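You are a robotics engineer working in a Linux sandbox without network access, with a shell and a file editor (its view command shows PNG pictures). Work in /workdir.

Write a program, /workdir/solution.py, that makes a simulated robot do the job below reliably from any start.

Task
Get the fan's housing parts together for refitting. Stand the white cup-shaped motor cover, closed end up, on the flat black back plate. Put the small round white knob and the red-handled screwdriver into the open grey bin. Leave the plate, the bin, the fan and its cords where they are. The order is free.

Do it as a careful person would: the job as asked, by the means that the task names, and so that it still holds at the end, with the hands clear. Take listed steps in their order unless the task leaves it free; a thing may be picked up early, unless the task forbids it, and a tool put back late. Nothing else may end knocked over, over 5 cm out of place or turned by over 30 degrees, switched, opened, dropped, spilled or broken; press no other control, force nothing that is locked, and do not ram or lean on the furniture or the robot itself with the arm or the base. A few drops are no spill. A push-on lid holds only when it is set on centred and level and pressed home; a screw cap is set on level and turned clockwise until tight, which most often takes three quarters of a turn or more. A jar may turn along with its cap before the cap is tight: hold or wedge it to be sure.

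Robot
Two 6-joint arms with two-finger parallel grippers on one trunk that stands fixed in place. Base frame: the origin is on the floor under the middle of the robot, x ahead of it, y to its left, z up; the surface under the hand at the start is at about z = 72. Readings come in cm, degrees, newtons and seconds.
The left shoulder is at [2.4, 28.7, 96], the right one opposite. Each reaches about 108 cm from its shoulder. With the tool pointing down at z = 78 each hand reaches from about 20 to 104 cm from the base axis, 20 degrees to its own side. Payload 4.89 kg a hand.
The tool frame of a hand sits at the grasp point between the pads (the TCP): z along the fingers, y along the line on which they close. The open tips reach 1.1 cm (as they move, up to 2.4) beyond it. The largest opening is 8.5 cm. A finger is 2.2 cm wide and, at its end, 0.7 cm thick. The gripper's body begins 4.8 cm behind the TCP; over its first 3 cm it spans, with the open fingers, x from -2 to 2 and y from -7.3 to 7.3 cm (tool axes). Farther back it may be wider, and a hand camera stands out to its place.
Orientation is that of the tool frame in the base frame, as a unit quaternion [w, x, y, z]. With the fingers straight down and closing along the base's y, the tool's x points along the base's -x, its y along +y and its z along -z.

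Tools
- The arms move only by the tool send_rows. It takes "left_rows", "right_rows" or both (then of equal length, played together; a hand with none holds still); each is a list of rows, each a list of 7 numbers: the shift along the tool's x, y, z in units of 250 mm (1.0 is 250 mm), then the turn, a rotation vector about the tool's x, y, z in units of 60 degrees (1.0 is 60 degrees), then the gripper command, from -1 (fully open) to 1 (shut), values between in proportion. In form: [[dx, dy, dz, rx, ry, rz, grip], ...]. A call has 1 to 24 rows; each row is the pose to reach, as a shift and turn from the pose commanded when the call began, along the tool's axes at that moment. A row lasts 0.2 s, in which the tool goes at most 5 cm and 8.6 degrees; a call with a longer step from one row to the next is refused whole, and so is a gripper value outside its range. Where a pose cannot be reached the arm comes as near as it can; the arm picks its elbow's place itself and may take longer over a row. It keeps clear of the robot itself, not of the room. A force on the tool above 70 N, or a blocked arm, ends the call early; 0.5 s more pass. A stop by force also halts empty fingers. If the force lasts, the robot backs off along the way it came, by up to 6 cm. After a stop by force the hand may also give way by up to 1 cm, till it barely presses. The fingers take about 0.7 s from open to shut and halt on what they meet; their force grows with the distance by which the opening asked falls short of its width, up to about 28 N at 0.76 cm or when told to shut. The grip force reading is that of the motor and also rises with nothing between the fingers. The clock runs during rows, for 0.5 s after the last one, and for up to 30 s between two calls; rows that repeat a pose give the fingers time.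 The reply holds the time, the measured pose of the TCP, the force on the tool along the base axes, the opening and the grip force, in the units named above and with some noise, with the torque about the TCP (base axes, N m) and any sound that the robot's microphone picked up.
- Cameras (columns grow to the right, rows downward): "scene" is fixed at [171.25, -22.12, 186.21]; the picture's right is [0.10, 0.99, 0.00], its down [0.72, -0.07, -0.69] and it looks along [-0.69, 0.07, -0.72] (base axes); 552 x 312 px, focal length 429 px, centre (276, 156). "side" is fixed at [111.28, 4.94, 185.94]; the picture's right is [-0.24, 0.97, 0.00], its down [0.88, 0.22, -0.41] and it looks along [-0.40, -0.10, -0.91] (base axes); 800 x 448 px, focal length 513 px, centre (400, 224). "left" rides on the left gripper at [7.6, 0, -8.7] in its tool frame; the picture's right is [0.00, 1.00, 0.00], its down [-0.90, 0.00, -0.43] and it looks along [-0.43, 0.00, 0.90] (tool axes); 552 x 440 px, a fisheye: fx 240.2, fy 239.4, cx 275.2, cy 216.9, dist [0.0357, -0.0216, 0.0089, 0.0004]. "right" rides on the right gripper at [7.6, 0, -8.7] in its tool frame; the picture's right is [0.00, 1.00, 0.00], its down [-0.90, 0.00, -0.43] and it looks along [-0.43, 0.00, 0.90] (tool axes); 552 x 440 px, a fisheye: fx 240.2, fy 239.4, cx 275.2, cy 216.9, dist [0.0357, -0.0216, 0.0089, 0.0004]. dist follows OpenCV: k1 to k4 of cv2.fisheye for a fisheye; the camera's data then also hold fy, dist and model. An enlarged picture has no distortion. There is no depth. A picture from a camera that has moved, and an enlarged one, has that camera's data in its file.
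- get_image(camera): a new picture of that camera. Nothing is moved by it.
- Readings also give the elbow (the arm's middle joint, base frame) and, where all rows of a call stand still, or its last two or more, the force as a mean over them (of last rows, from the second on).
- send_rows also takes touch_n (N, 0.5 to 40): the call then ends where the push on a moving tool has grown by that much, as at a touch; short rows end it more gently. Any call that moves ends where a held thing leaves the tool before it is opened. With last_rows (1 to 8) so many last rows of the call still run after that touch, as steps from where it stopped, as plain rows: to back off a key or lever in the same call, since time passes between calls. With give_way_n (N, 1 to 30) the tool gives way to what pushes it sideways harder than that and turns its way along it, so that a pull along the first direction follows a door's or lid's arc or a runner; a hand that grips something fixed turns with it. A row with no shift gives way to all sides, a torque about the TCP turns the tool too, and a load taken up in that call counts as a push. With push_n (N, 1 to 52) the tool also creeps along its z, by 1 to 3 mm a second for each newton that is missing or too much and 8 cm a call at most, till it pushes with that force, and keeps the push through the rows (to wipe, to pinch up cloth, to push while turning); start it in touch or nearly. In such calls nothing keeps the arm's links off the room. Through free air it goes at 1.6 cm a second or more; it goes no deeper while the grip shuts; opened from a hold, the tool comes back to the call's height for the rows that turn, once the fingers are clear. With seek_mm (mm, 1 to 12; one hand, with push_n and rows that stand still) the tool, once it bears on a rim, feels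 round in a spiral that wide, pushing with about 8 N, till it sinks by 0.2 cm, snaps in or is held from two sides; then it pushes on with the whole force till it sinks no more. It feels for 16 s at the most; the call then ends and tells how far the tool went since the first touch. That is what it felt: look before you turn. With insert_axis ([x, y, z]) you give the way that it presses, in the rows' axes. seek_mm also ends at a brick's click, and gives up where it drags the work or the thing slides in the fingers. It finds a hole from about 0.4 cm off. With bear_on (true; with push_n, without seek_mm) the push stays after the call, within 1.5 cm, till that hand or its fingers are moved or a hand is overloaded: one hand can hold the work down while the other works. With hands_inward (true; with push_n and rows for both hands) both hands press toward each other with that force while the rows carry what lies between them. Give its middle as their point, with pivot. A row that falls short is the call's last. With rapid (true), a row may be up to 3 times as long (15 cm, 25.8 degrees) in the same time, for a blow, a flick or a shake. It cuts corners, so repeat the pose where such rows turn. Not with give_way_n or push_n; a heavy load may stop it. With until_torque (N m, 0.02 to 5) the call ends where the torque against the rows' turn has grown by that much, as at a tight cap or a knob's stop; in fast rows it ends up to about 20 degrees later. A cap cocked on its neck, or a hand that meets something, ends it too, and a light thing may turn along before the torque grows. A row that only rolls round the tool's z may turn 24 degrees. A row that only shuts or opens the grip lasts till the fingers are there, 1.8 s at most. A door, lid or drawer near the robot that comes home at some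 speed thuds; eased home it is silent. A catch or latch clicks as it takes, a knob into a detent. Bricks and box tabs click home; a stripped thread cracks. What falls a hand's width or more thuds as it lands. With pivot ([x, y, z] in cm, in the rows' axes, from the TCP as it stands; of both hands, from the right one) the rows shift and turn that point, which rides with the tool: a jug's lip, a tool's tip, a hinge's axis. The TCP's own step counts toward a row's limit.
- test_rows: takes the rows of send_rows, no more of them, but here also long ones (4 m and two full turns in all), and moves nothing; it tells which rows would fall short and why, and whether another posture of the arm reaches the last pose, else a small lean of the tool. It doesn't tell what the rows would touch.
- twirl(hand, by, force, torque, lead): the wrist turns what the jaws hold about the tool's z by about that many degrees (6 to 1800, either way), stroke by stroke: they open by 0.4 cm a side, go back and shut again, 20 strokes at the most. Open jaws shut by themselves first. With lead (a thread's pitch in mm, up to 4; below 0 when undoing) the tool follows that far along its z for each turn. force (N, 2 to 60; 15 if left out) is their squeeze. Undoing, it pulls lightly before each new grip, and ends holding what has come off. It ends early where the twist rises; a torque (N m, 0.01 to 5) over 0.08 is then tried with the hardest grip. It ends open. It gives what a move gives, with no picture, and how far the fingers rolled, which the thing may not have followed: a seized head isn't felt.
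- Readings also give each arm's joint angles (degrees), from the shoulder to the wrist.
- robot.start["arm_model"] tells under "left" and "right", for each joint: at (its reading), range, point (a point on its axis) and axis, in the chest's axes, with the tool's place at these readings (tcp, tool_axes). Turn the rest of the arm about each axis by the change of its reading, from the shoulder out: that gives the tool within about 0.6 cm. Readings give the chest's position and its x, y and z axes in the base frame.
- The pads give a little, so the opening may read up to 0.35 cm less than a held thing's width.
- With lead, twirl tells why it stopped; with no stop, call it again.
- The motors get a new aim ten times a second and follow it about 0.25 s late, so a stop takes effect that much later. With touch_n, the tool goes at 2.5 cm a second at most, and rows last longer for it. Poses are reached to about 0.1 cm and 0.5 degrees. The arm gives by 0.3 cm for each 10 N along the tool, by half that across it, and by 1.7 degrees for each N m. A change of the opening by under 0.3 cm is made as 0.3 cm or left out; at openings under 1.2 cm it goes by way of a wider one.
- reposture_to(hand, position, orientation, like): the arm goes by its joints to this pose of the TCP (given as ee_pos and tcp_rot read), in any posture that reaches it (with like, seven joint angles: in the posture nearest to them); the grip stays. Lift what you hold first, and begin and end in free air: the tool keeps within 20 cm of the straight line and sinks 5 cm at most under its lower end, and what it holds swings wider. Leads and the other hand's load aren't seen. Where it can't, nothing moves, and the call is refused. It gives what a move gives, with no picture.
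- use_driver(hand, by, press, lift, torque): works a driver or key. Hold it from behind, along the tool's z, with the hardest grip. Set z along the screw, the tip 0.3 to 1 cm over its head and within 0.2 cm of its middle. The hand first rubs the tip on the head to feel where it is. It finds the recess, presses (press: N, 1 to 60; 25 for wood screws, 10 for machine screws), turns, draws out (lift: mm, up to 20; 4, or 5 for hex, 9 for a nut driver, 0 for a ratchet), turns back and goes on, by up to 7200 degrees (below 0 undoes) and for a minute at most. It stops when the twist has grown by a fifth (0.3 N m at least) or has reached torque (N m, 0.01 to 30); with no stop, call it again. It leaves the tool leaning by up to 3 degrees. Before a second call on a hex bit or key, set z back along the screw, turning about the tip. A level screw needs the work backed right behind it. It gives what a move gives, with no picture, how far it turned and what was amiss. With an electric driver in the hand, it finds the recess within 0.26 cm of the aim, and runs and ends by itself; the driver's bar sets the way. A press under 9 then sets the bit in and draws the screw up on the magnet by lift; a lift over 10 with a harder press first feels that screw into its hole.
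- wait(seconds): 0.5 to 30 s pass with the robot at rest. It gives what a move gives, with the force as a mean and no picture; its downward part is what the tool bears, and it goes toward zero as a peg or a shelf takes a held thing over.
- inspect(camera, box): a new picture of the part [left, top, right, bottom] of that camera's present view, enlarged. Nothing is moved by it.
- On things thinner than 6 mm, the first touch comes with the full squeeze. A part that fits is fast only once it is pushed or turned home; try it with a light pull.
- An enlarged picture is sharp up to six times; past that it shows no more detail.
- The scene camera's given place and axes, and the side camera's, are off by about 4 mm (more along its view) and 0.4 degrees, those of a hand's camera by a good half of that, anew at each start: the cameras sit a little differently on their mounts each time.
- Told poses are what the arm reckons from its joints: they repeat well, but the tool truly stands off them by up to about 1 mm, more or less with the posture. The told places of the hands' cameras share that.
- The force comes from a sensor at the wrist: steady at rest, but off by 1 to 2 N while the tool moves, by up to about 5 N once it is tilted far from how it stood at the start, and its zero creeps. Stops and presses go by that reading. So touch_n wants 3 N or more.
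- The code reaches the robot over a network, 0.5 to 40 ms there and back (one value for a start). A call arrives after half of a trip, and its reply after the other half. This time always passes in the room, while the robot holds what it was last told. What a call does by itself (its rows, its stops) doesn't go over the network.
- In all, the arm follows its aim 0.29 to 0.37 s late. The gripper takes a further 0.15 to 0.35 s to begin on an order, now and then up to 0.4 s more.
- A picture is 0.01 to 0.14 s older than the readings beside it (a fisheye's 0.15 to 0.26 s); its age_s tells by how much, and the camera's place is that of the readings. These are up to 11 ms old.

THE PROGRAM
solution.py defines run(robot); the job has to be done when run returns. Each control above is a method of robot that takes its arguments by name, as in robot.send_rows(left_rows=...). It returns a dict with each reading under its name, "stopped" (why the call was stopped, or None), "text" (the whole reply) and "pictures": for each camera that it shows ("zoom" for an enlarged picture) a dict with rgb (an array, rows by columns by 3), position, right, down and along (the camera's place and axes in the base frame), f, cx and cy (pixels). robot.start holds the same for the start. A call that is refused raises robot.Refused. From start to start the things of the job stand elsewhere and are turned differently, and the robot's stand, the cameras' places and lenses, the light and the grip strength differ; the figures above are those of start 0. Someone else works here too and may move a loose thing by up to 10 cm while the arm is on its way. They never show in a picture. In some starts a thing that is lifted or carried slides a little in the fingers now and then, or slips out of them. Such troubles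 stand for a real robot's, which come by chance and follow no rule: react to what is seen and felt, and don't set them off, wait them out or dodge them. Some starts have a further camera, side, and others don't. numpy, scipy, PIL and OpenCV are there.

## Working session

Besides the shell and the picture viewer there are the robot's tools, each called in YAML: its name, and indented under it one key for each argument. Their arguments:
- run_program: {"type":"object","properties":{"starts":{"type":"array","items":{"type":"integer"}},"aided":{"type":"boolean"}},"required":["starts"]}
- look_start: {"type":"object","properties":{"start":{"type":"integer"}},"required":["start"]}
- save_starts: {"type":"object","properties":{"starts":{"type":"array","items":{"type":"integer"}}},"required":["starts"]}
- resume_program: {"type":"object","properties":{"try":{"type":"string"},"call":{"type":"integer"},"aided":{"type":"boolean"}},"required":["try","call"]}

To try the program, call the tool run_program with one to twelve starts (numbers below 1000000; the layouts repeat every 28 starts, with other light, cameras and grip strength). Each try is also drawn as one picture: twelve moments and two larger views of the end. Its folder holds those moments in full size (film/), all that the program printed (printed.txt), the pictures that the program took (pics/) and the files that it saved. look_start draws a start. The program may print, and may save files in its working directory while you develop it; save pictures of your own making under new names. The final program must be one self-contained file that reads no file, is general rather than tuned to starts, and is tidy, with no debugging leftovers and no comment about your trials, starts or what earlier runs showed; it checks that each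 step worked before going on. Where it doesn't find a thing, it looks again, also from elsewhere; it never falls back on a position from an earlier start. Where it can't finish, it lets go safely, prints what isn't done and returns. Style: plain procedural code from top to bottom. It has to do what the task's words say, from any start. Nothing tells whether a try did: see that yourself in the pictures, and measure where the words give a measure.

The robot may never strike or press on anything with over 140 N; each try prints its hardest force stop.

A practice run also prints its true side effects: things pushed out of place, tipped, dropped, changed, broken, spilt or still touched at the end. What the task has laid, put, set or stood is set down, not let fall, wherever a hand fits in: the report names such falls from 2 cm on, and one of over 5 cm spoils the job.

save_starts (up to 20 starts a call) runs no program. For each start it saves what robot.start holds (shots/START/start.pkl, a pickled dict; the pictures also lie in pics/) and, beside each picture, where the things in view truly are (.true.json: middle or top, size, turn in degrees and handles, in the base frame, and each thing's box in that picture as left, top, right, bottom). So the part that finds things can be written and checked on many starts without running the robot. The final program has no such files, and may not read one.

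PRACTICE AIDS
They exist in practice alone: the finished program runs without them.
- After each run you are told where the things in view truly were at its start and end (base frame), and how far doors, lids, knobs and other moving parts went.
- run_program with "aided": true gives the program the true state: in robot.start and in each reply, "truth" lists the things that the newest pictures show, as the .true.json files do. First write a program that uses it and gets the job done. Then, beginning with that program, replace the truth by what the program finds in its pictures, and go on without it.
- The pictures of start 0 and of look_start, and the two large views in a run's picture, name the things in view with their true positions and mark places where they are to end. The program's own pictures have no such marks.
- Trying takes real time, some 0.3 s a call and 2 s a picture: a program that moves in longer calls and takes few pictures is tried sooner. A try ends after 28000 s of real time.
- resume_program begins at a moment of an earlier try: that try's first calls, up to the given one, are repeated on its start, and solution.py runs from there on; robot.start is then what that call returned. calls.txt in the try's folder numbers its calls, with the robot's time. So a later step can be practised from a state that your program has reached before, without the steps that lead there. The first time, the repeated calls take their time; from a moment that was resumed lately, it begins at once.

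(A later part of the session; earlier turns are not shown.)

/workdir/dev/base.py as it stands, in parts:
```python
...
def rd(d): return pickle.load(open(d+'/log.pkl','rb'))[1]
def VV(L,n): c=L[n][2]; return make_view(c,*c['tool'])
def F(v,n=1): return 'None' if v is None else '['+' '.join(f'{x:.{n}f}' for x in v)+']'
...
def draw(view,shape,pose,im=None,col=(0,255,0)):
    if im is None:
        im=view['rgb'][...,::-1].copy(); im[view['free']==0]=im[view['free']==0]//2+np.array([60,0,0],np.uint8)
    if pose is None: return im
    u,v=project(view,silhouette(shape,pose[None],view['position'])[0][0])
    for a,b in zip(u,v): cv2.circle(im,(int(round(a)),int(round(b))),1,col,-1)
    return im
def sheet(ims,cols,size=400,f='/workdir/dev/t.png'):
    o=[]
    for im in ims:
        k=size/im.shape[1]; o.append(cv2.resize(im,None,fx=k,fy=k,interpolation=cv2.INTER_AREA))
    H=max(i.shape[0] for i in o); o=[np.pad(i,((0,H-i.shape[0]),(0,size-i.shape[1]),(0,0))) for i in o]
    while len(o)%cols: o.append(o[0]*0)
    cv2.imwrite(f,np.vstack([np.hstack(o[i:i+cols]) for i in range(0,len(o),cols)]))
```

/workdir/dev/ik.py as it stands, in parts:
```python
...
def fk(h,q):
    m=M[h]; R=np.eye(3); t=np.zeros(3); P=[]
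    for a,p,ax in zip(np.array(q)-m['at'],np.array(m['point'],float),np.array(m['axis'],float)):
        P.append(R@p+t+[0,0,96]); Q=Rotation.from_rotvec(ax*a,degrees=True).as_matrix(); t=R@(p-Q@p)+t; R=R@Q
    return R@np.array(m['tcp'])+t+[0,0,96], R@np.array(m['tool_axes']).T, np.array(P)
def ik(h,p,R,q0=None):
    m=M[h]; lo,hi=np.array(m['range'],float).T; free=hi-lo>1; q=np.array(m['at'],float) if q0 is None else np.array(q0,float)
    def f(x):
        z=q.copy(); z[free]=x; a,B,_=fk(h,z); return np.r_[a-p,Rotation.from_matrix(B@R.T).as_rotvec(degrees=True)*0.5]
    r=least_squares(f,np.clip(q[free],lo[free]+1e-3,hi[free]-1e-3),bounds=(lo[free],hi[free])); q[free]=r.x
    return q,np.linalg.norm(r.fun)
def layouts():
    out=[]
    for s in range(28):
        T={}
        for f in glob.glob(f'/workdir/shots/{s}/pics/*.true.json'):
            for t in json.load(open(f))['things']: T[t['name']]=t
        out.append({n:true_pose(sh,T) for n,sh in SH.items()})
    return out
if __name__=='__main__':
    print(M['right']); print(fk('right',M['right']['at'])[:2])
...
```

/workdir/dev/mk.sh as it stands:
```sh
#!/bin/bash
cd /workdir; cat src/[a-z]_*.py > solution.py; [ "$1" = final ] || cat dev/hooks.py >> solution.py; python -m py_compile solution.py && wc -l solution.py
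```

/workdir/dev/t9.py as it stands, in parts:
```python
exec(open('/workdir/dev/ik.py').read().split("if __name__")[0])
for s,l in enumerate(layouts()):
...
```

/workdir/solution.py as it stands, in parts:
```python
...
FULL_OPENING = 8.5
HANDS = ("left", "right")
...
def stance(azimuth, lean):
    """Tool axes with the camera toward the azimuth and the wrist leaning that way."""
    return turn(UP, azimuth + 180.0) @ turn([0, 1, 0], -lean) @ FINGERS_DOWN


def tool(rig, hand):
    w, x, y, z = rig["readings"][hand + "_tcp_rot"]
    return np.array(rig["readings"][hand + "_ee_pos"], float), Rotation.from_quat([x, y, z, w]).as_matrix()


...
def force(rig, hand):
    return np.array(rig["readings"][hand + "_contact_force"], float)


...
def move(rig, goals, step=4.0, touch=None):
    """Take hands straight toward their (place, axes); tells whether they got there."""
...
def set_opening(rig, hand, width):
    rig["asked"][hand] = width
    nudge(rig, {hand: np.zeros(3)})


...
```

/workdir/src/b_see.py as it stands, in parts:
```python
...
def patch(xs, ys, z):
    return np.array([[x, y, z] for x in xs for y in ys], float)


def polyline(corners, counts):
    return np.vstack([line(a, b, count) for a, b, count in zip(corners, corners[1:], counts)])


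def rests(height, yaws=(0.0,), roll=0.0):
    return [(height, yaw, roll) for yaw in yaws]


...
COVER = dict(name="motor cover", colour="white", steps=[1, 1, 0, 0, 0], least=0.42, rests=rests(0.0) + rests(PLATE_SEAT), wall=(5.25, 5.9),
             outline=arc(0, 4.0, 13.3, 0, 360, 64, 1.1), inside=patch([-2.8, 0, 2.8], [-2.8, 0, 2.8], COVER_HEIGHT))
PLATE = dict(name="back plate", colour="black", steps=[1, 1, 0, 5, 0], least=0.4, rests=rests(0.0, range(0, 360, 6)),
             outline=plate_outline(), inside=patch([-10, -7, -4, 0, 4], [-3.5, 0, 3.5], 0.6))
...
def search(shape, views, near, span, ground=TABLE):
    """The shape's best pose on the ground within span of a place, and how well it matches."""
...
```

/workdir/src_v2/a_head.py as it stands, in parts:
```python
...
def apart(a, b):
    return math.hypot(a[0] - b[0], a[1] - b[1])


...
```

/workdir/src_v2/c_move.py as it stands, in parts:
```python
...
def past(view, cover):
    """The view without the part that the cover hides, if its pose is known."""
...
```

run_program:
  starts: [21,23,26,3,13,4,2,10,14,9,19,25]
  aided: true

```text
start 21: the program ran to its end; ended at 12 s after 11 calls; force stops 0; side effects: none; picture: runs/017_start21/film.png
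truly, at the start (base frame, cm): motor cover middle [75.0, 48.9, 79.3], turned -81.0 degrees; back plate middle [67.0, 22.3, 72.4], turned 25.0 degrees; speed knob middle [68.4, -11.9, 73.7], turned 130.0 degrees; parts bin middle [72.4, -30.1, 78.7], turned -89.0 degrees; cross-head screwdriver middle [102.5, -9.4, 73.3], turned 93.0 degrees; pivot bolt middle [88.3, 13.9, 72.5], turned -93.0 degrees
truly, at the end (base frame, cm): motor cover middle [75.0, 48.9, 79.3], turned -81.0 degrees; back plate middle [67.0, 22.3, 72.4], turned 25.0 degrees; speed knob middle [68.4, -11.9, 73.7], turned 130.0 degrees; parts bin middle [72.4, -30.1, 78.7], turned -89.0 degrees; cross-head screwdriver middle [102.5, -9.4, 73.3], turned 93.0 degrees

start 23: the program ran to its end; ended at 12 s after 11 calls; force stops 0; side effects: none; picture: runs/017_start23/film.png
truly, at the start (base frame, cm): motor cover middle [58.9, 51.6, 79.3], turned -79.0 degrees; back plate middle [48.4, 5.1, 72.4], turned 58.0 degrees; speed knob middle [47.1, -13.1, 73.7], turned 33.0 degrees; parts bin middle [57.4, -30.1, 78.7], turned -89.0 degrees; cross-head screwdriver middle [87.5, -9.4, 73.3], turned 93.0 degrees; front guard middle [94.3, 17.9, 93.0], turned 18.0 degrees
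truly, at the end (base frame, cm): motor cover middle [58.9, 51.6, 79.3], turned -79.0 degrees; back plate middle [48.4, 5.1, 72.4], turned 58.0 degrees; speed knob middle [47.1, -13.1, 73.7], turned 33.0 degrees; parts bin middle [57.4, -30.1, 78.7], turned -89.0 degrees; cross-head screwdriver middle [87.5, -9.4, 73.3], turned 93.0 degrees; front guard middle [94.3, 17.9, 93.0], turned 18.0 degrees; pivot bolt middle [73.3, 13.9, 72.5], turned -93.0 degrees; fan rotor middle [96.5, 17.8, 89.9], turned to 0.0 degrees (shut 0.0, open 360.0)
truly, parts that move: fan rotor turns from 0 (shut) to 360 (open) degrees: 0 at the start, 0 to 0 on the way, 0 at the end

start 26: the program ran to its end; ended at 12 s after 11 calls; force stops 0; side effects: none; picture: runs/017_start26/film.png
truly, at the start (base frame, cm): motor cover middle [72.5, 53.2, 79.3], turned -111.0 degrees; back plate middle [72.0, 11.0, 72.4], turned 0.0 degrees; speed knob middle [68.6, -10.4, 73.7], turned 153.0 degrees; parts bin middle [72.4, -30.1, 78.7], turned -89.0 degrees; cross-head screwdriver middle [102.5, -9.4, 73.3], turned 93.0 degrees
truly, at the end (base frame, cm): motor cover middle [72.5, 53.2, 79.3], turned -111.0 degrees; back plate middle [72.0, 11.0, 72.4], turned 0.0 degrees; speed knob middle [68.6, -10.4, 73.7], turned 153.0 degrees; parts bin middle [72.4, -30.1, 78.7], turned -89.0 degrees; cross-head screwdriver middle [102.5, -9.4, 73.3], turned 93.0 degrees

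start 3: the program ran to its end; ended at 12 s after 11 calls; force stops 0; side effects: none; picture: runs/017_start3/film.png
truly, at the start (base frame, cm): motor cover middle [59.0, 43.3, 79.3], turned 30.0 degrees; back plate middle [50.8, 5.6, 72.4], turned 34.0 degrees; speed knob middle [53.6, -22.6, 73.7], turned -173.0 degrees; parts bin middle [57.4, -35.1, 78.7], turned -89.0 degrees; cross-head screwdriver middle [87.5, -14.4, 73.3], turned 93.0 degrees; front guard middle [94.3, 12.9, 93.0], turned 18.0 degrees; pivot bolt middle [73.3, 8.9, 72.5], turned -93.0 degrees; pivot nut middle [75.0, 12.1, 72.3], turned -70.0 degrees; swing cord toggle middle [81.1, -20.0, 72.5], turned -98.0 degrees; fan rotor middle [96.5, 12.8, 89.9], turned to 0.0 degrees (shut 0.0, open 360.0); mains cord middle [85.0, -17.8, 73.1]
truly, at the end (base frame, cm): motor cover middle [59.0, 43.3, 79.3], turned 30.0 degrees; back plate middle [50.8, 5.6, 72.4], turned 34.0 degrees; speed knob middle [53.6, -22.6, 73.7], turned -173.0 degrees; parts bin middle [57.4, -35.1, 78.7], turned -89.0 degrees; cross-head screwdriver middle [87.5, -14.4, 73.3], turned 93.0 degrees; front guard middle [94.3, 12.9, 93.0], turned 18.0 degrees; pivot bolt middle [73.3, 8.9, 72.5], turned -93.0 degrees; fan rotor middle [96.5, 12.8, 89.9], turned to 0.0 degrees (shut 0.0, open 360.0)
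truly, parts that move: fan rotor turns from 0 (shut) to 360 (open) degrees: 0 at the start, 0 to 0 on the way, 0 at the end

start 13: the program ran to its end; ended at 12 s after 11 calls; force stops 0; side effects: none; picture: runs/017_start13/film.png
truly, at the start (base frame, cm): motor cover middle [68.6, 39.6, 79.3], turned -33.0 degrees; back plate middle [64.6, -12.7, 72.4], turned -92.0 degrees; speed knob middle [67.8, -28.5, 73.7], turned -162.0 degrees; parts bin middle [72.4, -45.1, 78.7], turned -89.0 degrees; cross-head screwdriver middle [102.5, -24.4, 73.3], turned 93.0 degrees
truly, at the end (base frame, cm): motor cover middle [68.6, 39.6, 79.3], turned -33.0 degrees; back plate middle [64.6, -12.7, 72.4], turned -92.0 degrees; speed knob middle [67.8, -28.5, 73.7], turned -162.0 degrees; parts bin middle [72.4, -45.1, 78.7], turned -89.0 degrees; cross-head screwdriver middle [102.5, -24.4, 73.3], turned 93.0 degrees

start 4: the program ran to its end; ended at 13 s after 11 calls; force stops 0; side effects: none; picture: runs/017_start4/film.png
truly, at the start (base frame, cm): motor cover middle [51.8, 43.2, 79.3], turned -91.0 degrees; back plate middle [47.6, 6.2, 72.4], turned 96.0 degrees; speed knob middle [41.9, -27.6, 73.7], turned -21.0 degrees; parts bin middle [57.4, -45.1, 78.7], turned -89.0 degrees; cross-head screwdriver middle [87.5, -24.4, 73.3], turned 93.0 degrees; front guard middle [94.3, 2.9, 93.0], turned 18.0 degrees; pivot bolt middle [73.3, -1.1, 72.5], turned -93.0 degrees; fan rotor middle [96.5, 2.8, 89.9], turned to 0.0 degrees (shut 0.0, open 360.0)
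truly, at the end (base frame, cm): motor cover middle [51.8, 43.2, 79.3], turned -91.0 degrees; back plate middle [47.6, 6.2, 72.4], turned 96.0 degrees; speed knob middle [41.9, -27.6, 73.7], turned -21.0 degrees; parts bin middle [57.4, -45.1, 78.7], turned -89.0 degrees; cross-head screwdriver middle [87.5, -24.4, 73.3], turned 93.0 degrees; front guard middle [94.3, 2.9, 93.0], turned 18.0 degrees; pivot bolt middle [73.3, -1.1, 72.5], turned -93.0 degrees; fan rotor middle [96.5, 2.8, 89.9], turned to 0.0 degrees (shut 0.0, open 360.0)
truly, parts that move: fan rotor turns from 0 (shut) to 360 (open) degrees: 0 at the start, 0 to 0 on the way, 0 at the end

start 2: the program ran to its end; ended at 13 s after 11 calls; force stops 0; side effects: none; picture: runs/017_start2/film.png
truly, at the start (base frame, cm): motor cover middle [64.0, 55.9, 79.3], turned -116.0 degrees; back plate middle [65.4, 14.7, 72.4], turned -154.0 degrees; speed knob middle [60.3, -7.7, 73.7], turned -143.0 degrees; parts bin middle [72.4, -30.1, 78.7], turned -89.0 degrees; cross-head screwdriver middle [102.5, -9.4, 73.3], turned 93.0 degrees
truly, at the end (base frame, cm): motor cover middle [64.0, 55.9, 79.3], turned -116.0 degrees; back plate middle [65.4, 14.7, 72.4], turned -154.0 degrees; speed knob middle [60.3, -7.7, 73.7], turned -143.0 degrees; parts bin middle [72.4, -30.1, 78.7], turned -89.0 degrees; cross-head screwdriver middle [102.5, -9.4, 73.3], turned 93.0 degrees

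start 10: the program ran to its end; ended at 13 s after 11 calls; force stops 0; side effects: none; picture: runs/017_start10/film.png
truly, at the start (base frame, cm): motor cover middle [57.9, 33.3, 79.3], turned -67.0 degrees; back plate middle [45.8, -4.2, 72.4], turned -163.0 degrees; speed knob middle [52.7, -25.1, 73.7], turned -107.0 degrees; parts bin middle [52.4, -40.1, 78.7], turned -89.0 degrees; cross-head screwdriver middle [82.5, -19.4, 73.3], turned 93.0 degrees; front guard middle [89.3, 7.9, 93.0], turned 18.0 degrees; pivot nut middle [70.0, 7.1, 72.3], turned -70.0 degrees; pivot bolt middle [68.3, 3.9, 72.5], turned -93.0 degrees; fan rotor middle [91.5, 7.8, 89.9], turned to 0.0 degrees (shut 0.0, open 360.0); swing cord toggle middle [76.1, -25.0, 72.5], turned -98.0 degrees; mains cord middle [80.0, -22.8, 73.1]
truly, at the end (base frame, cm): motor cover middle [57.9, 33.3, 79.3], turned -67.0 degrees; back plate middle [45.8, -4.2, 72.4], turned -163.0 degrees; speed knob middle [52.7, -25.1, 73.7], turned -107.0 degrees; parts bin middle [52.4, -40.1, 78.7], turned -89.0 degrees; cross-head screwdriver middle [82.5, -19.4, 73.3], turned 93.0 degrees; front guard middle [89.3, 7.9, 93.0], turned 18.0 degrees; fan rotor middle [91.5, 7.8, 89.9], turned to 0.0 degrees (shut 0.0, open 360.0); pivot bolt middle [68.3, 3.9, 72.5], turned -93.0 degrees
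truly, parts that move: fan rotor turns from 0 (shut) to 360 (open) degrees: 0 at the start, 0 to 0 on the way, 0 at the end

start 14: the program ran to its end; ended at 13 s after 11 calls; force stops 0; side effects: none; picture: runs/017_start14/film.png
truly, at the start (base frame, cm): motor cover middle [69.7, 32.1, 79.3], turned -38.0 degrees; back plate middle [59.9, 0.7, 72.4], turned 30.0 degrees; speed knob middle [67.3, -25.2, 73.7], turned 152.0 degrees; parts bin middle [67.4, -40.1, 78.7], turned -89.0 degrees; cross-head screwdriver middle [97.5, -19.4, 73.3], turned 93.0 degrees
truly, at the end (base frame, cm): motor cover middle [69.7, 32.1, 79.3], turned -38.0 degrees; back plate middle [59.9, 0.7, 72.4], turned 30.0 degrees; speed knob middle [67.3, -25.2, 73.7], turned 152.0 degrees; parts bin middle [67.4, -40.1, 78.7], turned -89.0 degrees; cross-head screwdriver middle [97.5, -19.4, 73.3], turned 93.0 degrees

start 9: the program ran to its end; ended at 12 s after 11 calls; force stops 0; side effects: none; picture: runs/017_start9/film.png
truly, at the start (base frame, cm): motor cover middle [43.4, 39.9, 79.3], turned 6.0 degrees; back plate middle [49.4, 3.2, 72.4], turned 112.0 degrees; speed knob middle [41.6, -20.0, 73.7], turned 112.0 degrees; parts bin middle [57.4, -35.1, 78.7], turned -89.0 degrees; cross-head screwdriver middle [87.5, -14.4, 73.3], turned 93.0 degrees; front guard middle [94.3, 12.9, 93.0], turned 18.0 degrees; pivot bolt middle [73.3, 8.9, 72.5], turned -93.0 degrees; fan rotor middle [96.5, 12.8, 89.9], turned to 0.0 degrees (shut 0.0, open 360.0)
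truly, at the end (base frame, cm): motor cover middle [43.4, 39.9, 79.3], turned 6.0 degrees; back plate middle [49.4, 3.2, 72.4], turned 112.0 degrees; speed knob middle [41.6, -20.0, 73.7], turned 112.0 degrees; parts bin middle [57.4, -35.1, 78.7], turned -89.0 degrees; cross-head screwdriver middle [87.5, -14.4, 73.3], turned 93.0 degrees; front guard middle [94.3, 12.9, 93.0], turned 18.0 degrees; pivot bolt middle [73.3, 8.9, 72.5], turned -93.0 degrees; fan rotor middle [96.5, 12.8, 89.9], turned to 0.0 degrees (shut 0.0, open 360.0)
truly, parts that move: fan rotor turns from 0 (shut) to 360 (open) degrees: 0 at the start, 0 to 0 on the way, 0 at the end

start 19: the program ran to its end; ended at 13 s after 11 calls; force stops 0; side effects: none; picture: runs/017_start19/film.png
truly, at the start (base frame, cm): motor cover middle [60.6, 19.6, 79.3], turned -84.0 degrees; back plate middle [47.4, -3.2, 72.4], turned 33.0 degrees; speed knob middle [52.0, -26.6, 73.7], turned 155.0 degrees; parts bin middle [57.4, -40.1, 78.7], turned -89.0 degrees; cross-head screwdriver middle [87.5, -19.4, 73.3], turned 93.0 degrees; front guard middle [94.3, 7.9, 93.0], turned 18.0 degrees; pivot bolt middle [73.3, 3.9, 72.5], turned -93.0 degrees
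truly, at the end (base frame, cm): motor cover middle [60.6, 19.6, 79.3], turned -84.0 degrees; back plate middle [47.4, -3.2, 72.4], turned 33.0 degrees; speed knob middle [52.0, -26.6, 73.7], turned 155.0 degrees; parts bin middle [57.4, -40.1, 78.7], turned -89.0 degrees; cross-head screwdriver middle [87.5, -19.4, 73.3], turned 93.0 degrees; front guard middle [94.3, 7.9, 93.0], turned 18.0 degrees; pivot bolt middle [73.3, 3.9, 72.5], turned -93.0 degrees; fan rotor middle [96.5, 7.8, 89.9], turned to 0.0 degrees (shut 0.0, open 360.0)
truly, parts that move: fan rotor turns from 0 (shut) to 360 (open) degrees: 0 at the start, 0 to 0 on the way, 0 at the end

start 25: the program ran to its end; ended at 12 s after 11 calls; force stops 0; side effects: none; picture: runs/017_start25/film.png
truly, at the start (base frame, cm): motor cover middle [70.8, 24.9, 79.3], turned -13.0 degrees; back plate middle [56.7, -3.7, 72.4], turned -11.0 degrees; speed knob middle [52.6, -28.4, 73.7], turned 16.0 degrees; parts bin middle [67.4, -45.1, 78.7], turned -89.0 degrees; cross-head screwdriver middle [97.5, -24.4, 73.3], turned 93.0 degrees
truly, at the end (base frame, cm): motor cover middle [70.8, 24.9, 79.3], turned -13.0 degrees; back plate middle [56.7, -3.7, 72.4], turned -11.0 degrees; speed knob middle [52.6, -28.4, 73.7], turned 16.0 degrees; parts bin middle [67.4, -45.1, 78.7], turned -89.0 degrees; cross-head screwdriver middle [97.5, -24.4, 73.3], turned 93.0 degrees
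```

```bash
cd /workdir; cat > dev/t10.py <<'EOF'
exec(open('/workdir/dev/ik.py').read().split("if __name__")[0])
LY=layouts()
MATTRESS = dict(name="mattress", colour="maroon", steps=[1, 1, 0, 0, 0], least=0.35, rests=rests(0.0),
                outline=polyline([[0, 22, 0], [0, 0, 0], [26, 0, 0]], (20, 24)), inside=patch([4, 9, 14], [4, 10, 16], 0.0))
ims=[]
for d in sorted(glob.glob('/workdir/runs/017*')):
    L=rd(d); l=LY[int(d.split('start')[1])%28]; b=l['bin']; out=[]; o2=[]; o3=[]
    for i,e in enumerate(L):
        if e[0]=='look':
            p=e[2]['tool'][0]; v=VV(L,i)
            c,s=search(COVER,[v],(p[0]+14,p[1]),40); o2.append(f"{apart(c,l['motor cover']):.1f}/{s:.2f}")
            colour = cv2.GaussianBlur(v["rgb"].astype(np.float32), (0, 0), 1.2); grey=colour.mean(2); free=v['free']>0
            red, green, blue = np.moveaxis(colour / colour[free & (grey >= np.percentile(grey[free], 70))].mean(0), -1, 0)
            v['maroon']=((red>1.3*green)&(green<0.3)).astype(np.float32)
            v=past(v,l['motor cover'])
            c,s=search(PLATE,[v],(p[0]+14,p[1]),40); o3.append(f"{apart(c,l['back plate']):.1f}/{s:.2f}" if c is not None else '-')
            c,s=search(MATTRESS,[v],(p[0]+14,p[1]+10),40)
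            out.append((F((c-b)[:2])+f'{s:.2f}' if c is not None else '-'))
            if len(out)<2: ims.append(draw(v,MATTRESS,c)[:340,140:])
    print(d[-11:],F(b[:2],0),*out,'\n      cover',*o2,' plate',*o3)
sheet(ims,4,400)
EOF
python dev/t10.py
```

```text
017_start10 [52 -40] [7.0 85.3]0.65 [8.9 84.2]0.67 [7.0 84.2]0.63 [7.0 85.1]0.43 [8.2 85.4]0.66 
      cover 0.5/0.63 0.2/0.63 0.4/0.49 0.4/0.56 0.2/0.67  plate 0.3/0.82 0.2/0.82 0.3/0.82 0.3/0.84 0.2/0.84
017_start13 [72 -45] [11.7 84.3]0.71 [7.8 85.6]0.27 [10.6 84.3]0.78 - [10.5 84.4]0.45 
      cover 0.1/0.65 0.3/0.73 0.3/0.64 16.4/0.28 0.1/0.70  plate 0.5/0.81 0.1/0.82 77.9/0.12 0.4/0.83 0.3/0.83
017_start14 [67 -40] [6.8 84.3]0.70 [9.8 85.5]0.51 [10.3 84.3]0.79 [15.1 82.1]0.02 [9.5 85.6]0.53 
      cover 0.7/0.51 0.4/0.67 0.5/0.52 0.7/0.58 0.5/0.64  plate 0.4/0.88 0.3/0.83 13.2/0.36 0.4/0.84 0.3/0.84
017_start19 [57 -40] [7.2 84.7]0.72 [9.0 86.0]0.67 [9.9 84.5]0.71 [7.0 89.6]0.29 [8.8 85.8]0.65 
      cover 0.1/0.53 0.3/0.63 0.3/0.57 0.2/0.56 0.3/0.63  plate 0.1/0.86 0.1/0.82 13.6/0.30 0.0/0.81 0.1/0.85
/017_start2 [72 -30] [10.7 88.4]0.42 [10.2 85.4]0.69 [10.8 84.4]0.63 - [10.2 85.7]0.68 
      cover 0.1/0.58 61.0/0.30 0.1/0.57 0.4/0.39 0.0/0.62  plate 0.3/0.84 0.3/0.89 0.2/0.83 0.4/0.85 0.2/0.85
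017_start21 [72 -30] [10.6 88.9]0.28 [14.0 85.7]0.27 [7.1 87.0]0.34 - [10.1 85.8]0.24 
      cover 0.7/0.44 0.9/0.68 0.3/0.69 54.8/0.27 0.2/0.69  plate 0.3/0.85 0.2/0.88 0.3/0.89 0.3/0.88 0.2/0.85
017_start23 [57 -30] [9.3 85.2]0.53 [13.2 85.5]0.72 [9.4 85.3]0.57 [9.4 92.1]0.06 [11.7 85.5]0.74 
      cover 0.5/0.74 74.8/0.29 0.3/0.67 0.6/0.67 0.5/0.69  plate 0.5/0.85 0.4/0.81 0.3/0.90 0.4/0.86 0.4/0.77
017_start25 [67 -45] [10.3 84.7]0.77 [10.2 85.8]0.66 [10.7 84.5]0.83 [9.7 84.5]0.17 [7.2 85.6]0.66 
      cover 0.1/0.54 0.1/0.57 0.1/0.46 0.1/0.46 0.3/0.59  plate 0.2/0.88 0.3/0.85 12.7/0.33 0.4/0.87 0.3/0.85
017_start26 [72 -30] [21.1 100.7]0.15 [8.9 84.3]0.44 [10.5 89.3]0.23 - [8.2 84.5]0.31 
      cover 0.1/0.66 81.1/0.30 0.9/0.63 14.6/0.28 0.8/0.64  plate 0.3/0.84 0.1/0.83 0.1/0.82 0.5/0.87 0.1/0.83
/017_start3 [57 -35] [9.5 84.3]0.61 [9.7 85.2]0.73 [10.0 84.1]0.81 [10.5 93.9]0.17 [7.6 85.5]0.74 
      cover 0.3/0.67 0.6/0.70 0.3/0.67 62.2/0.32 0.5/0.68  plate 0.3/0.84 0.4/0.79 0.3/0.90 0.5/0.86 0.3/0.83
/017_start4 [57 -45] [9.2 85.6]0.75 [9.2 85.9]0.67 [9.7 84.7]0.84 [25.6 84.7]0.25 [8.7 85.7]0.64 
      cover 0.4/0.68 0.4/0.71 0.3/0.67 0.3/0.68 0.5/0.60  plate 0.2/0.81 0.1/0.77 0.2/0.80 0.1/0.83 0.1/0.69
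/017_start9 [57 -35] [7.0 85.3]0.66 [9.2 84.2]0.67 [9.8 84.3]0.70 [9.9 89.5]0.34 [7.0 85.5]0.72 
      cover 0.3/0.60 0.5/0.64 0.3/0.66 0.5/0.67 0.2/0.57  plate 0.2/0.82 0.2/0.80 0.2/0.82 0.4/0.82 0.3/0.83
```

View /workdir/dev/t.png

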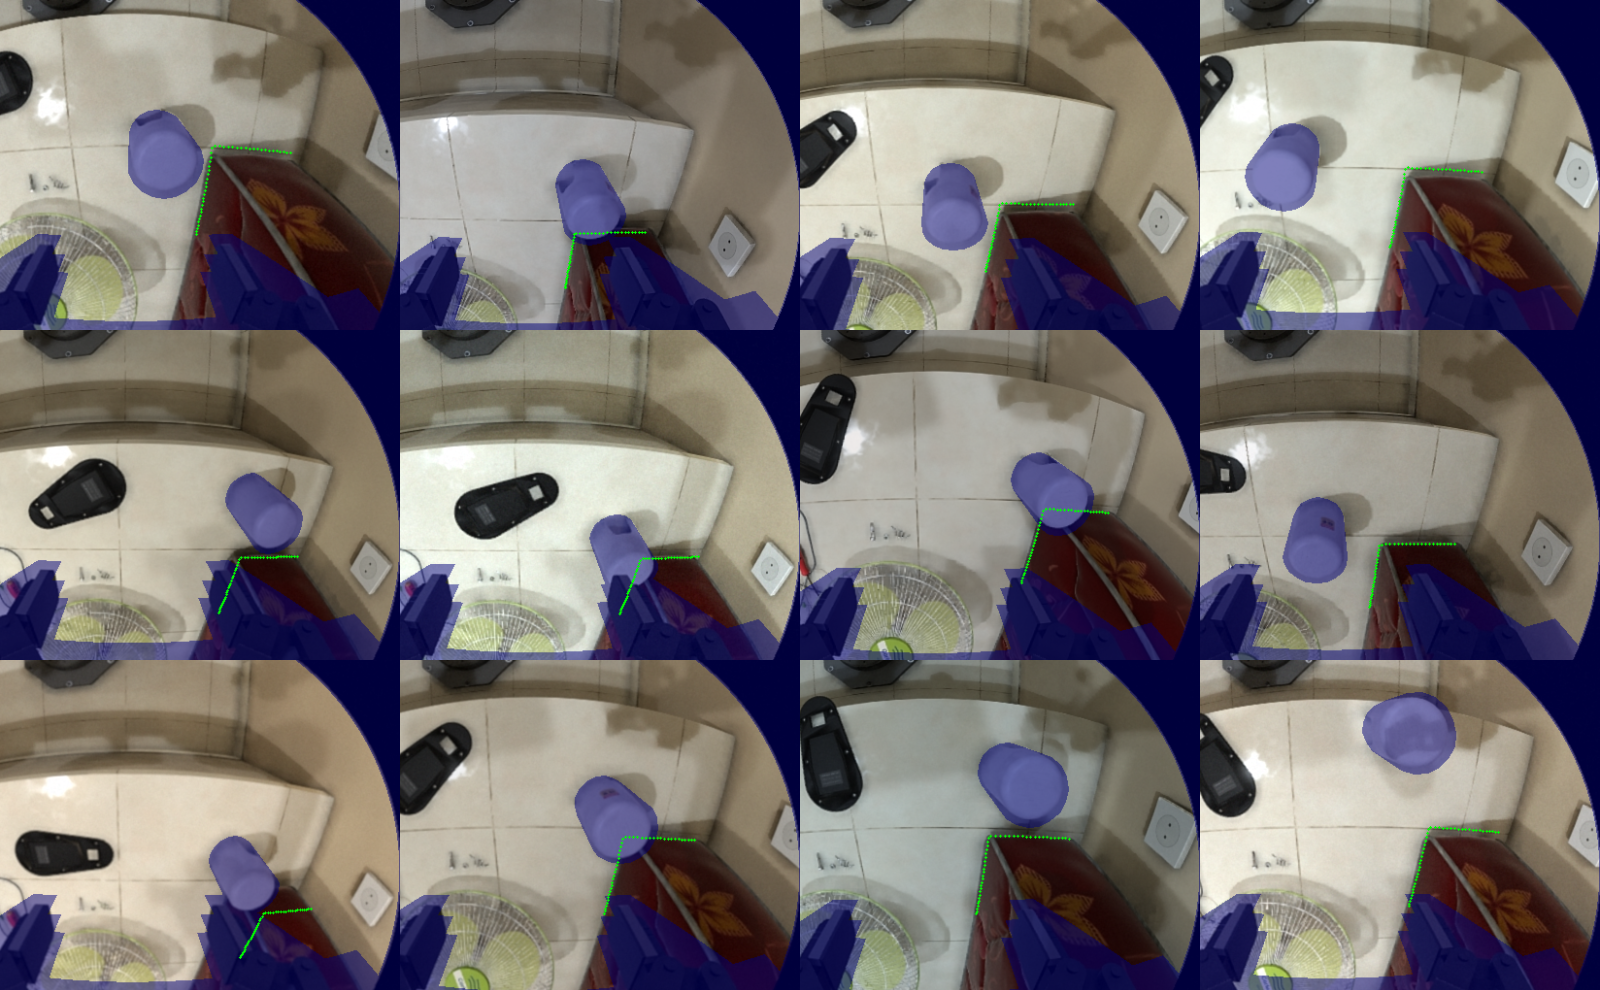

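```bash
cd /workdir; dev/mk.sh; cat >> solution.py <<'EOF'
def _run(robot):
    rig = {"robot": robot, "readings": robot.start, "asked": dict.fromkeys(HANDS, FULL_OPENING), "camera shift": {}, "taken from": None}
    b=np.array([57.4,-44.7,0])
    set_opening(rig,"left",0.0)
    for az,p,d in ((180,(1,92,104),(1,0,0)),(180,(1,92,92),(1,0,0)),(180,(0,78,104),None),(270,(13,78,104),(0,1,0)),(270,(13,78,90),(0,1,0))):
        R=stance(az,35); p=b+p
        move(rig,{"left":(p,R)},step=2.0)
        if d is None: continue
        move(rig,{"left":(p+8*np.array(d),R)},step=0.3,touch=3.0)
        print(az,tool(rig,"left")[0]-b+2.28*np.array(d),force(rig,"left"),rig["readings"]["stopped"])
        move(rig,{"left":(p,R)},step=2.0)
EOF
```

```text
848 solution.py
```

run_program:
  starts: [5]
  aided: true

```text
start 5: the program crashed; ended at 32 s after 11 calls; force stops 0; side effects: none; picture: runs/018_start5/film.png
truly, at the start (base frame, cm): motor cover middle [48.3, 18.6, 79.3], turned -12.0 degrees; back plate middle [50.9, -4.1, 72.4], turned -82.0 degrees; speed knob middle [47.1, -30.9, 73.7], turned -155.0 degrees; parts bin middle [57.4, -45.1, 78.7], turned -89.0 degrees; cross-head screwdriver middle [87.5, -24.4, 73.3], turned 93.0 degrees
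truly, at the end (base frame, cm): motor cover middle [48.3, 18.6, 79.3], turned -12.0 degrees; back plate middle [50.9, -4.1, 72.4], turned -82.0 degrees; speed knob middle [47.1, -30.9, 73.7], turned -155.0 degrees; parts bin middle [57.4, -45.1, 78.7], turned -89.0 degrees; cross-head screwdriver middle [87.5, -24.4, 73.3], turned 93.0 degrees; front guard middle [94.3, 2.9, 93.0], turned 18.0 degrees
truly, parts that move: fan rotor turns from 0 (shut) to 360 (open) degrees: 0 at the start, 0 to 0 on the way, 0 at the end
180 [  6.8   92.   103.98] [-1.  -1.6  0.2] stopped in row 14 (left hand): the force on the tool changed by as much as was asked; the commanded pose now lies on the row's line, as far along as the tool got
180 [ 6.77 92.   91.97] [-0.5 -1.6  0. ] stopped in row 14 (left hand): the force on the tool changed by as much as was asked; the commanded pose now lies on the row's line, as far along as the tool got
Traceback (most recent call last):
  File "solution.py", line 847, in run
    try: _run(robot)
         ~~~~^^^^^^^
  File "solution.py", line 857, in _run
    move(rig,{"left":(p+8*np.array(d),R)},step=0.3,touch=3.0)
    ~~~~^^^^^^^^^^^^^^^^^^^^^^^^^^^^^^^^^^^^^^^^^^^^^^^^^^^^^
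  File "solution.py", line 390, in move
    if play(rig, paths, touch):
       ~~~~^^^^^^^^^^^^^^^^^^^
  File "solution.py", line 805, in play
    try: return _play(rig, paths, touch)
                ~~~~~^^^^^^^^^^^^^^^^^^^
  File "solution.py", line 364, in play
    raise RuntimeError(stopped)
RuntimeError: stopped in row 20 (left hand): the arm was blocked (forearm on something outside); the commanded pose is now the measured one
```

```bash
cd /workdir; cat runs/018_start5/trace.txt; cat > dev/t11.py <<'EOF'
exec(open('/workdir/dev/ik.py').read().split("if __name__")[0])
L=rd('runs/018_start5')
r=L[-1][2]; q=r['left_joint angles']; print(q,r['left_elbow'],r['left_ee_pos'])
print(fk('left',q)[2]); print(M['left'])
EOF
python dev/t11.py; ls runs/018_start5/film
```

```text
2.3 _run/set_opening L[46.7 8.3 114.4] F[0.1 -0.1 0.1] w0.0 
7.0 run/_run L[57.4 43.7 105.0] F[0.1 -1.9 0.1] w0.0 
8.3 run/_run L[58.4 47.4 104.0] F[0.6 -2.2 0.6] w0.0 
11.7 run/_run L[61.9 47.3 104.0] F[-1.0 -1.6 0.2] w0.0 stopped in row 14 (left hand): the force on the tool changed by as much as was asked; the commanded pose now lies on the row's line, as far along as the tool go
13.0 run/_run L[58.4 47.3 104.0] F[1.0 -1.7 -0.3] w0.0 
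15.2 run/_run L[58.4 47.2 92.0] F[0.7 -2.1 1.0] w0.0 
18.6 run/_run L[61.9 47.3 92.0] F[-0.5 -1.6 0.0] w0.0 stopped in row 14 (left hand): the force on the tool changed by as much as was asked; the commanded pose now lies on the row's line, as far along as the tool go
19.9 run/_run L[58.5 47.3 92.0] F[0.9 -0.9 0.3] w0.0 
22.8 run/_run L[57.3 33.3 104.0] F[0.7 -1.5 0.0] w0.0 
27.3 run/_run L[70.4 33.2 104.0] F[1.6 -0.3 -1.1] w0.0 
31.7 run/_run L[70.4 37.2 104.2] F[2.3 -8.3 1.6] w0.0 stopped in row 20 (left hand): the arm was blocked (forearm on something outside); the commanded pose is now the measured one
[4.6, 24.5, 0.0, 80.8, 102.8, 125.2, 94.5] [23.5, 39.91, 134.7] [70.37, 37.25, 104.16]
[[  6.    42.    96.  ]
 [  4.89  28.24  96.  ]
 [  4.89  28.24  96.  ]
 [ 23.51  39.89 134.67]
 [ 61.19  36.86 124.33]
 [ 60.18  24.2  124.33]
 [ 70.24  29.17 115.73]]
{'at': [15.2, 10.98, 0.0, 83.45, 94.4, 89.86, 15.13], 'range': [[-170.0, 170.0], [-95.0, 112.0], [0.0, 0.0], [2.0, 164.0], [-66.0, 273.0], [-170.0, 170.0], [-175.0, 175.0]], 'point': [[6.0, 42.0, 0.0], [2.38, 28.68, 0.0], [2.38, 28.68, 0.0], [13.63, 39.2, 41.72], [51.34, 28.96, 38.69], [48.01, 16.7, 38.69], [57.65, 14.06, 28.69]], 'axis': [[0.0, 0.0, -1.0], [0.2622, 0.965, 0.0], [0.0, 0.0, 0.0], [0.2622, 0.965, 0.0], [-0.2622, -0.965, 0.0], [0.965, -0.2622, -0.0005], [0.0012, 0.0022, 1.0]], 'slides': [False, False, False, False, False, False, False], 'tcp': [57.64, 14.02, 14.48], 'tool_axes': [[-1.0, 0.0012, 0.0012], [0.0012, 1.0, -0.0022], [-0.0012, -0.0022, -1.0]]}
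00_0s.png
01_0s.png
02_7s.png
03_7s.png
04_13s.png
05_13s.png
06_19s.png
07_19s.png
08_27s.png
09_27s.png
10_32s.png
11_32s.png
```

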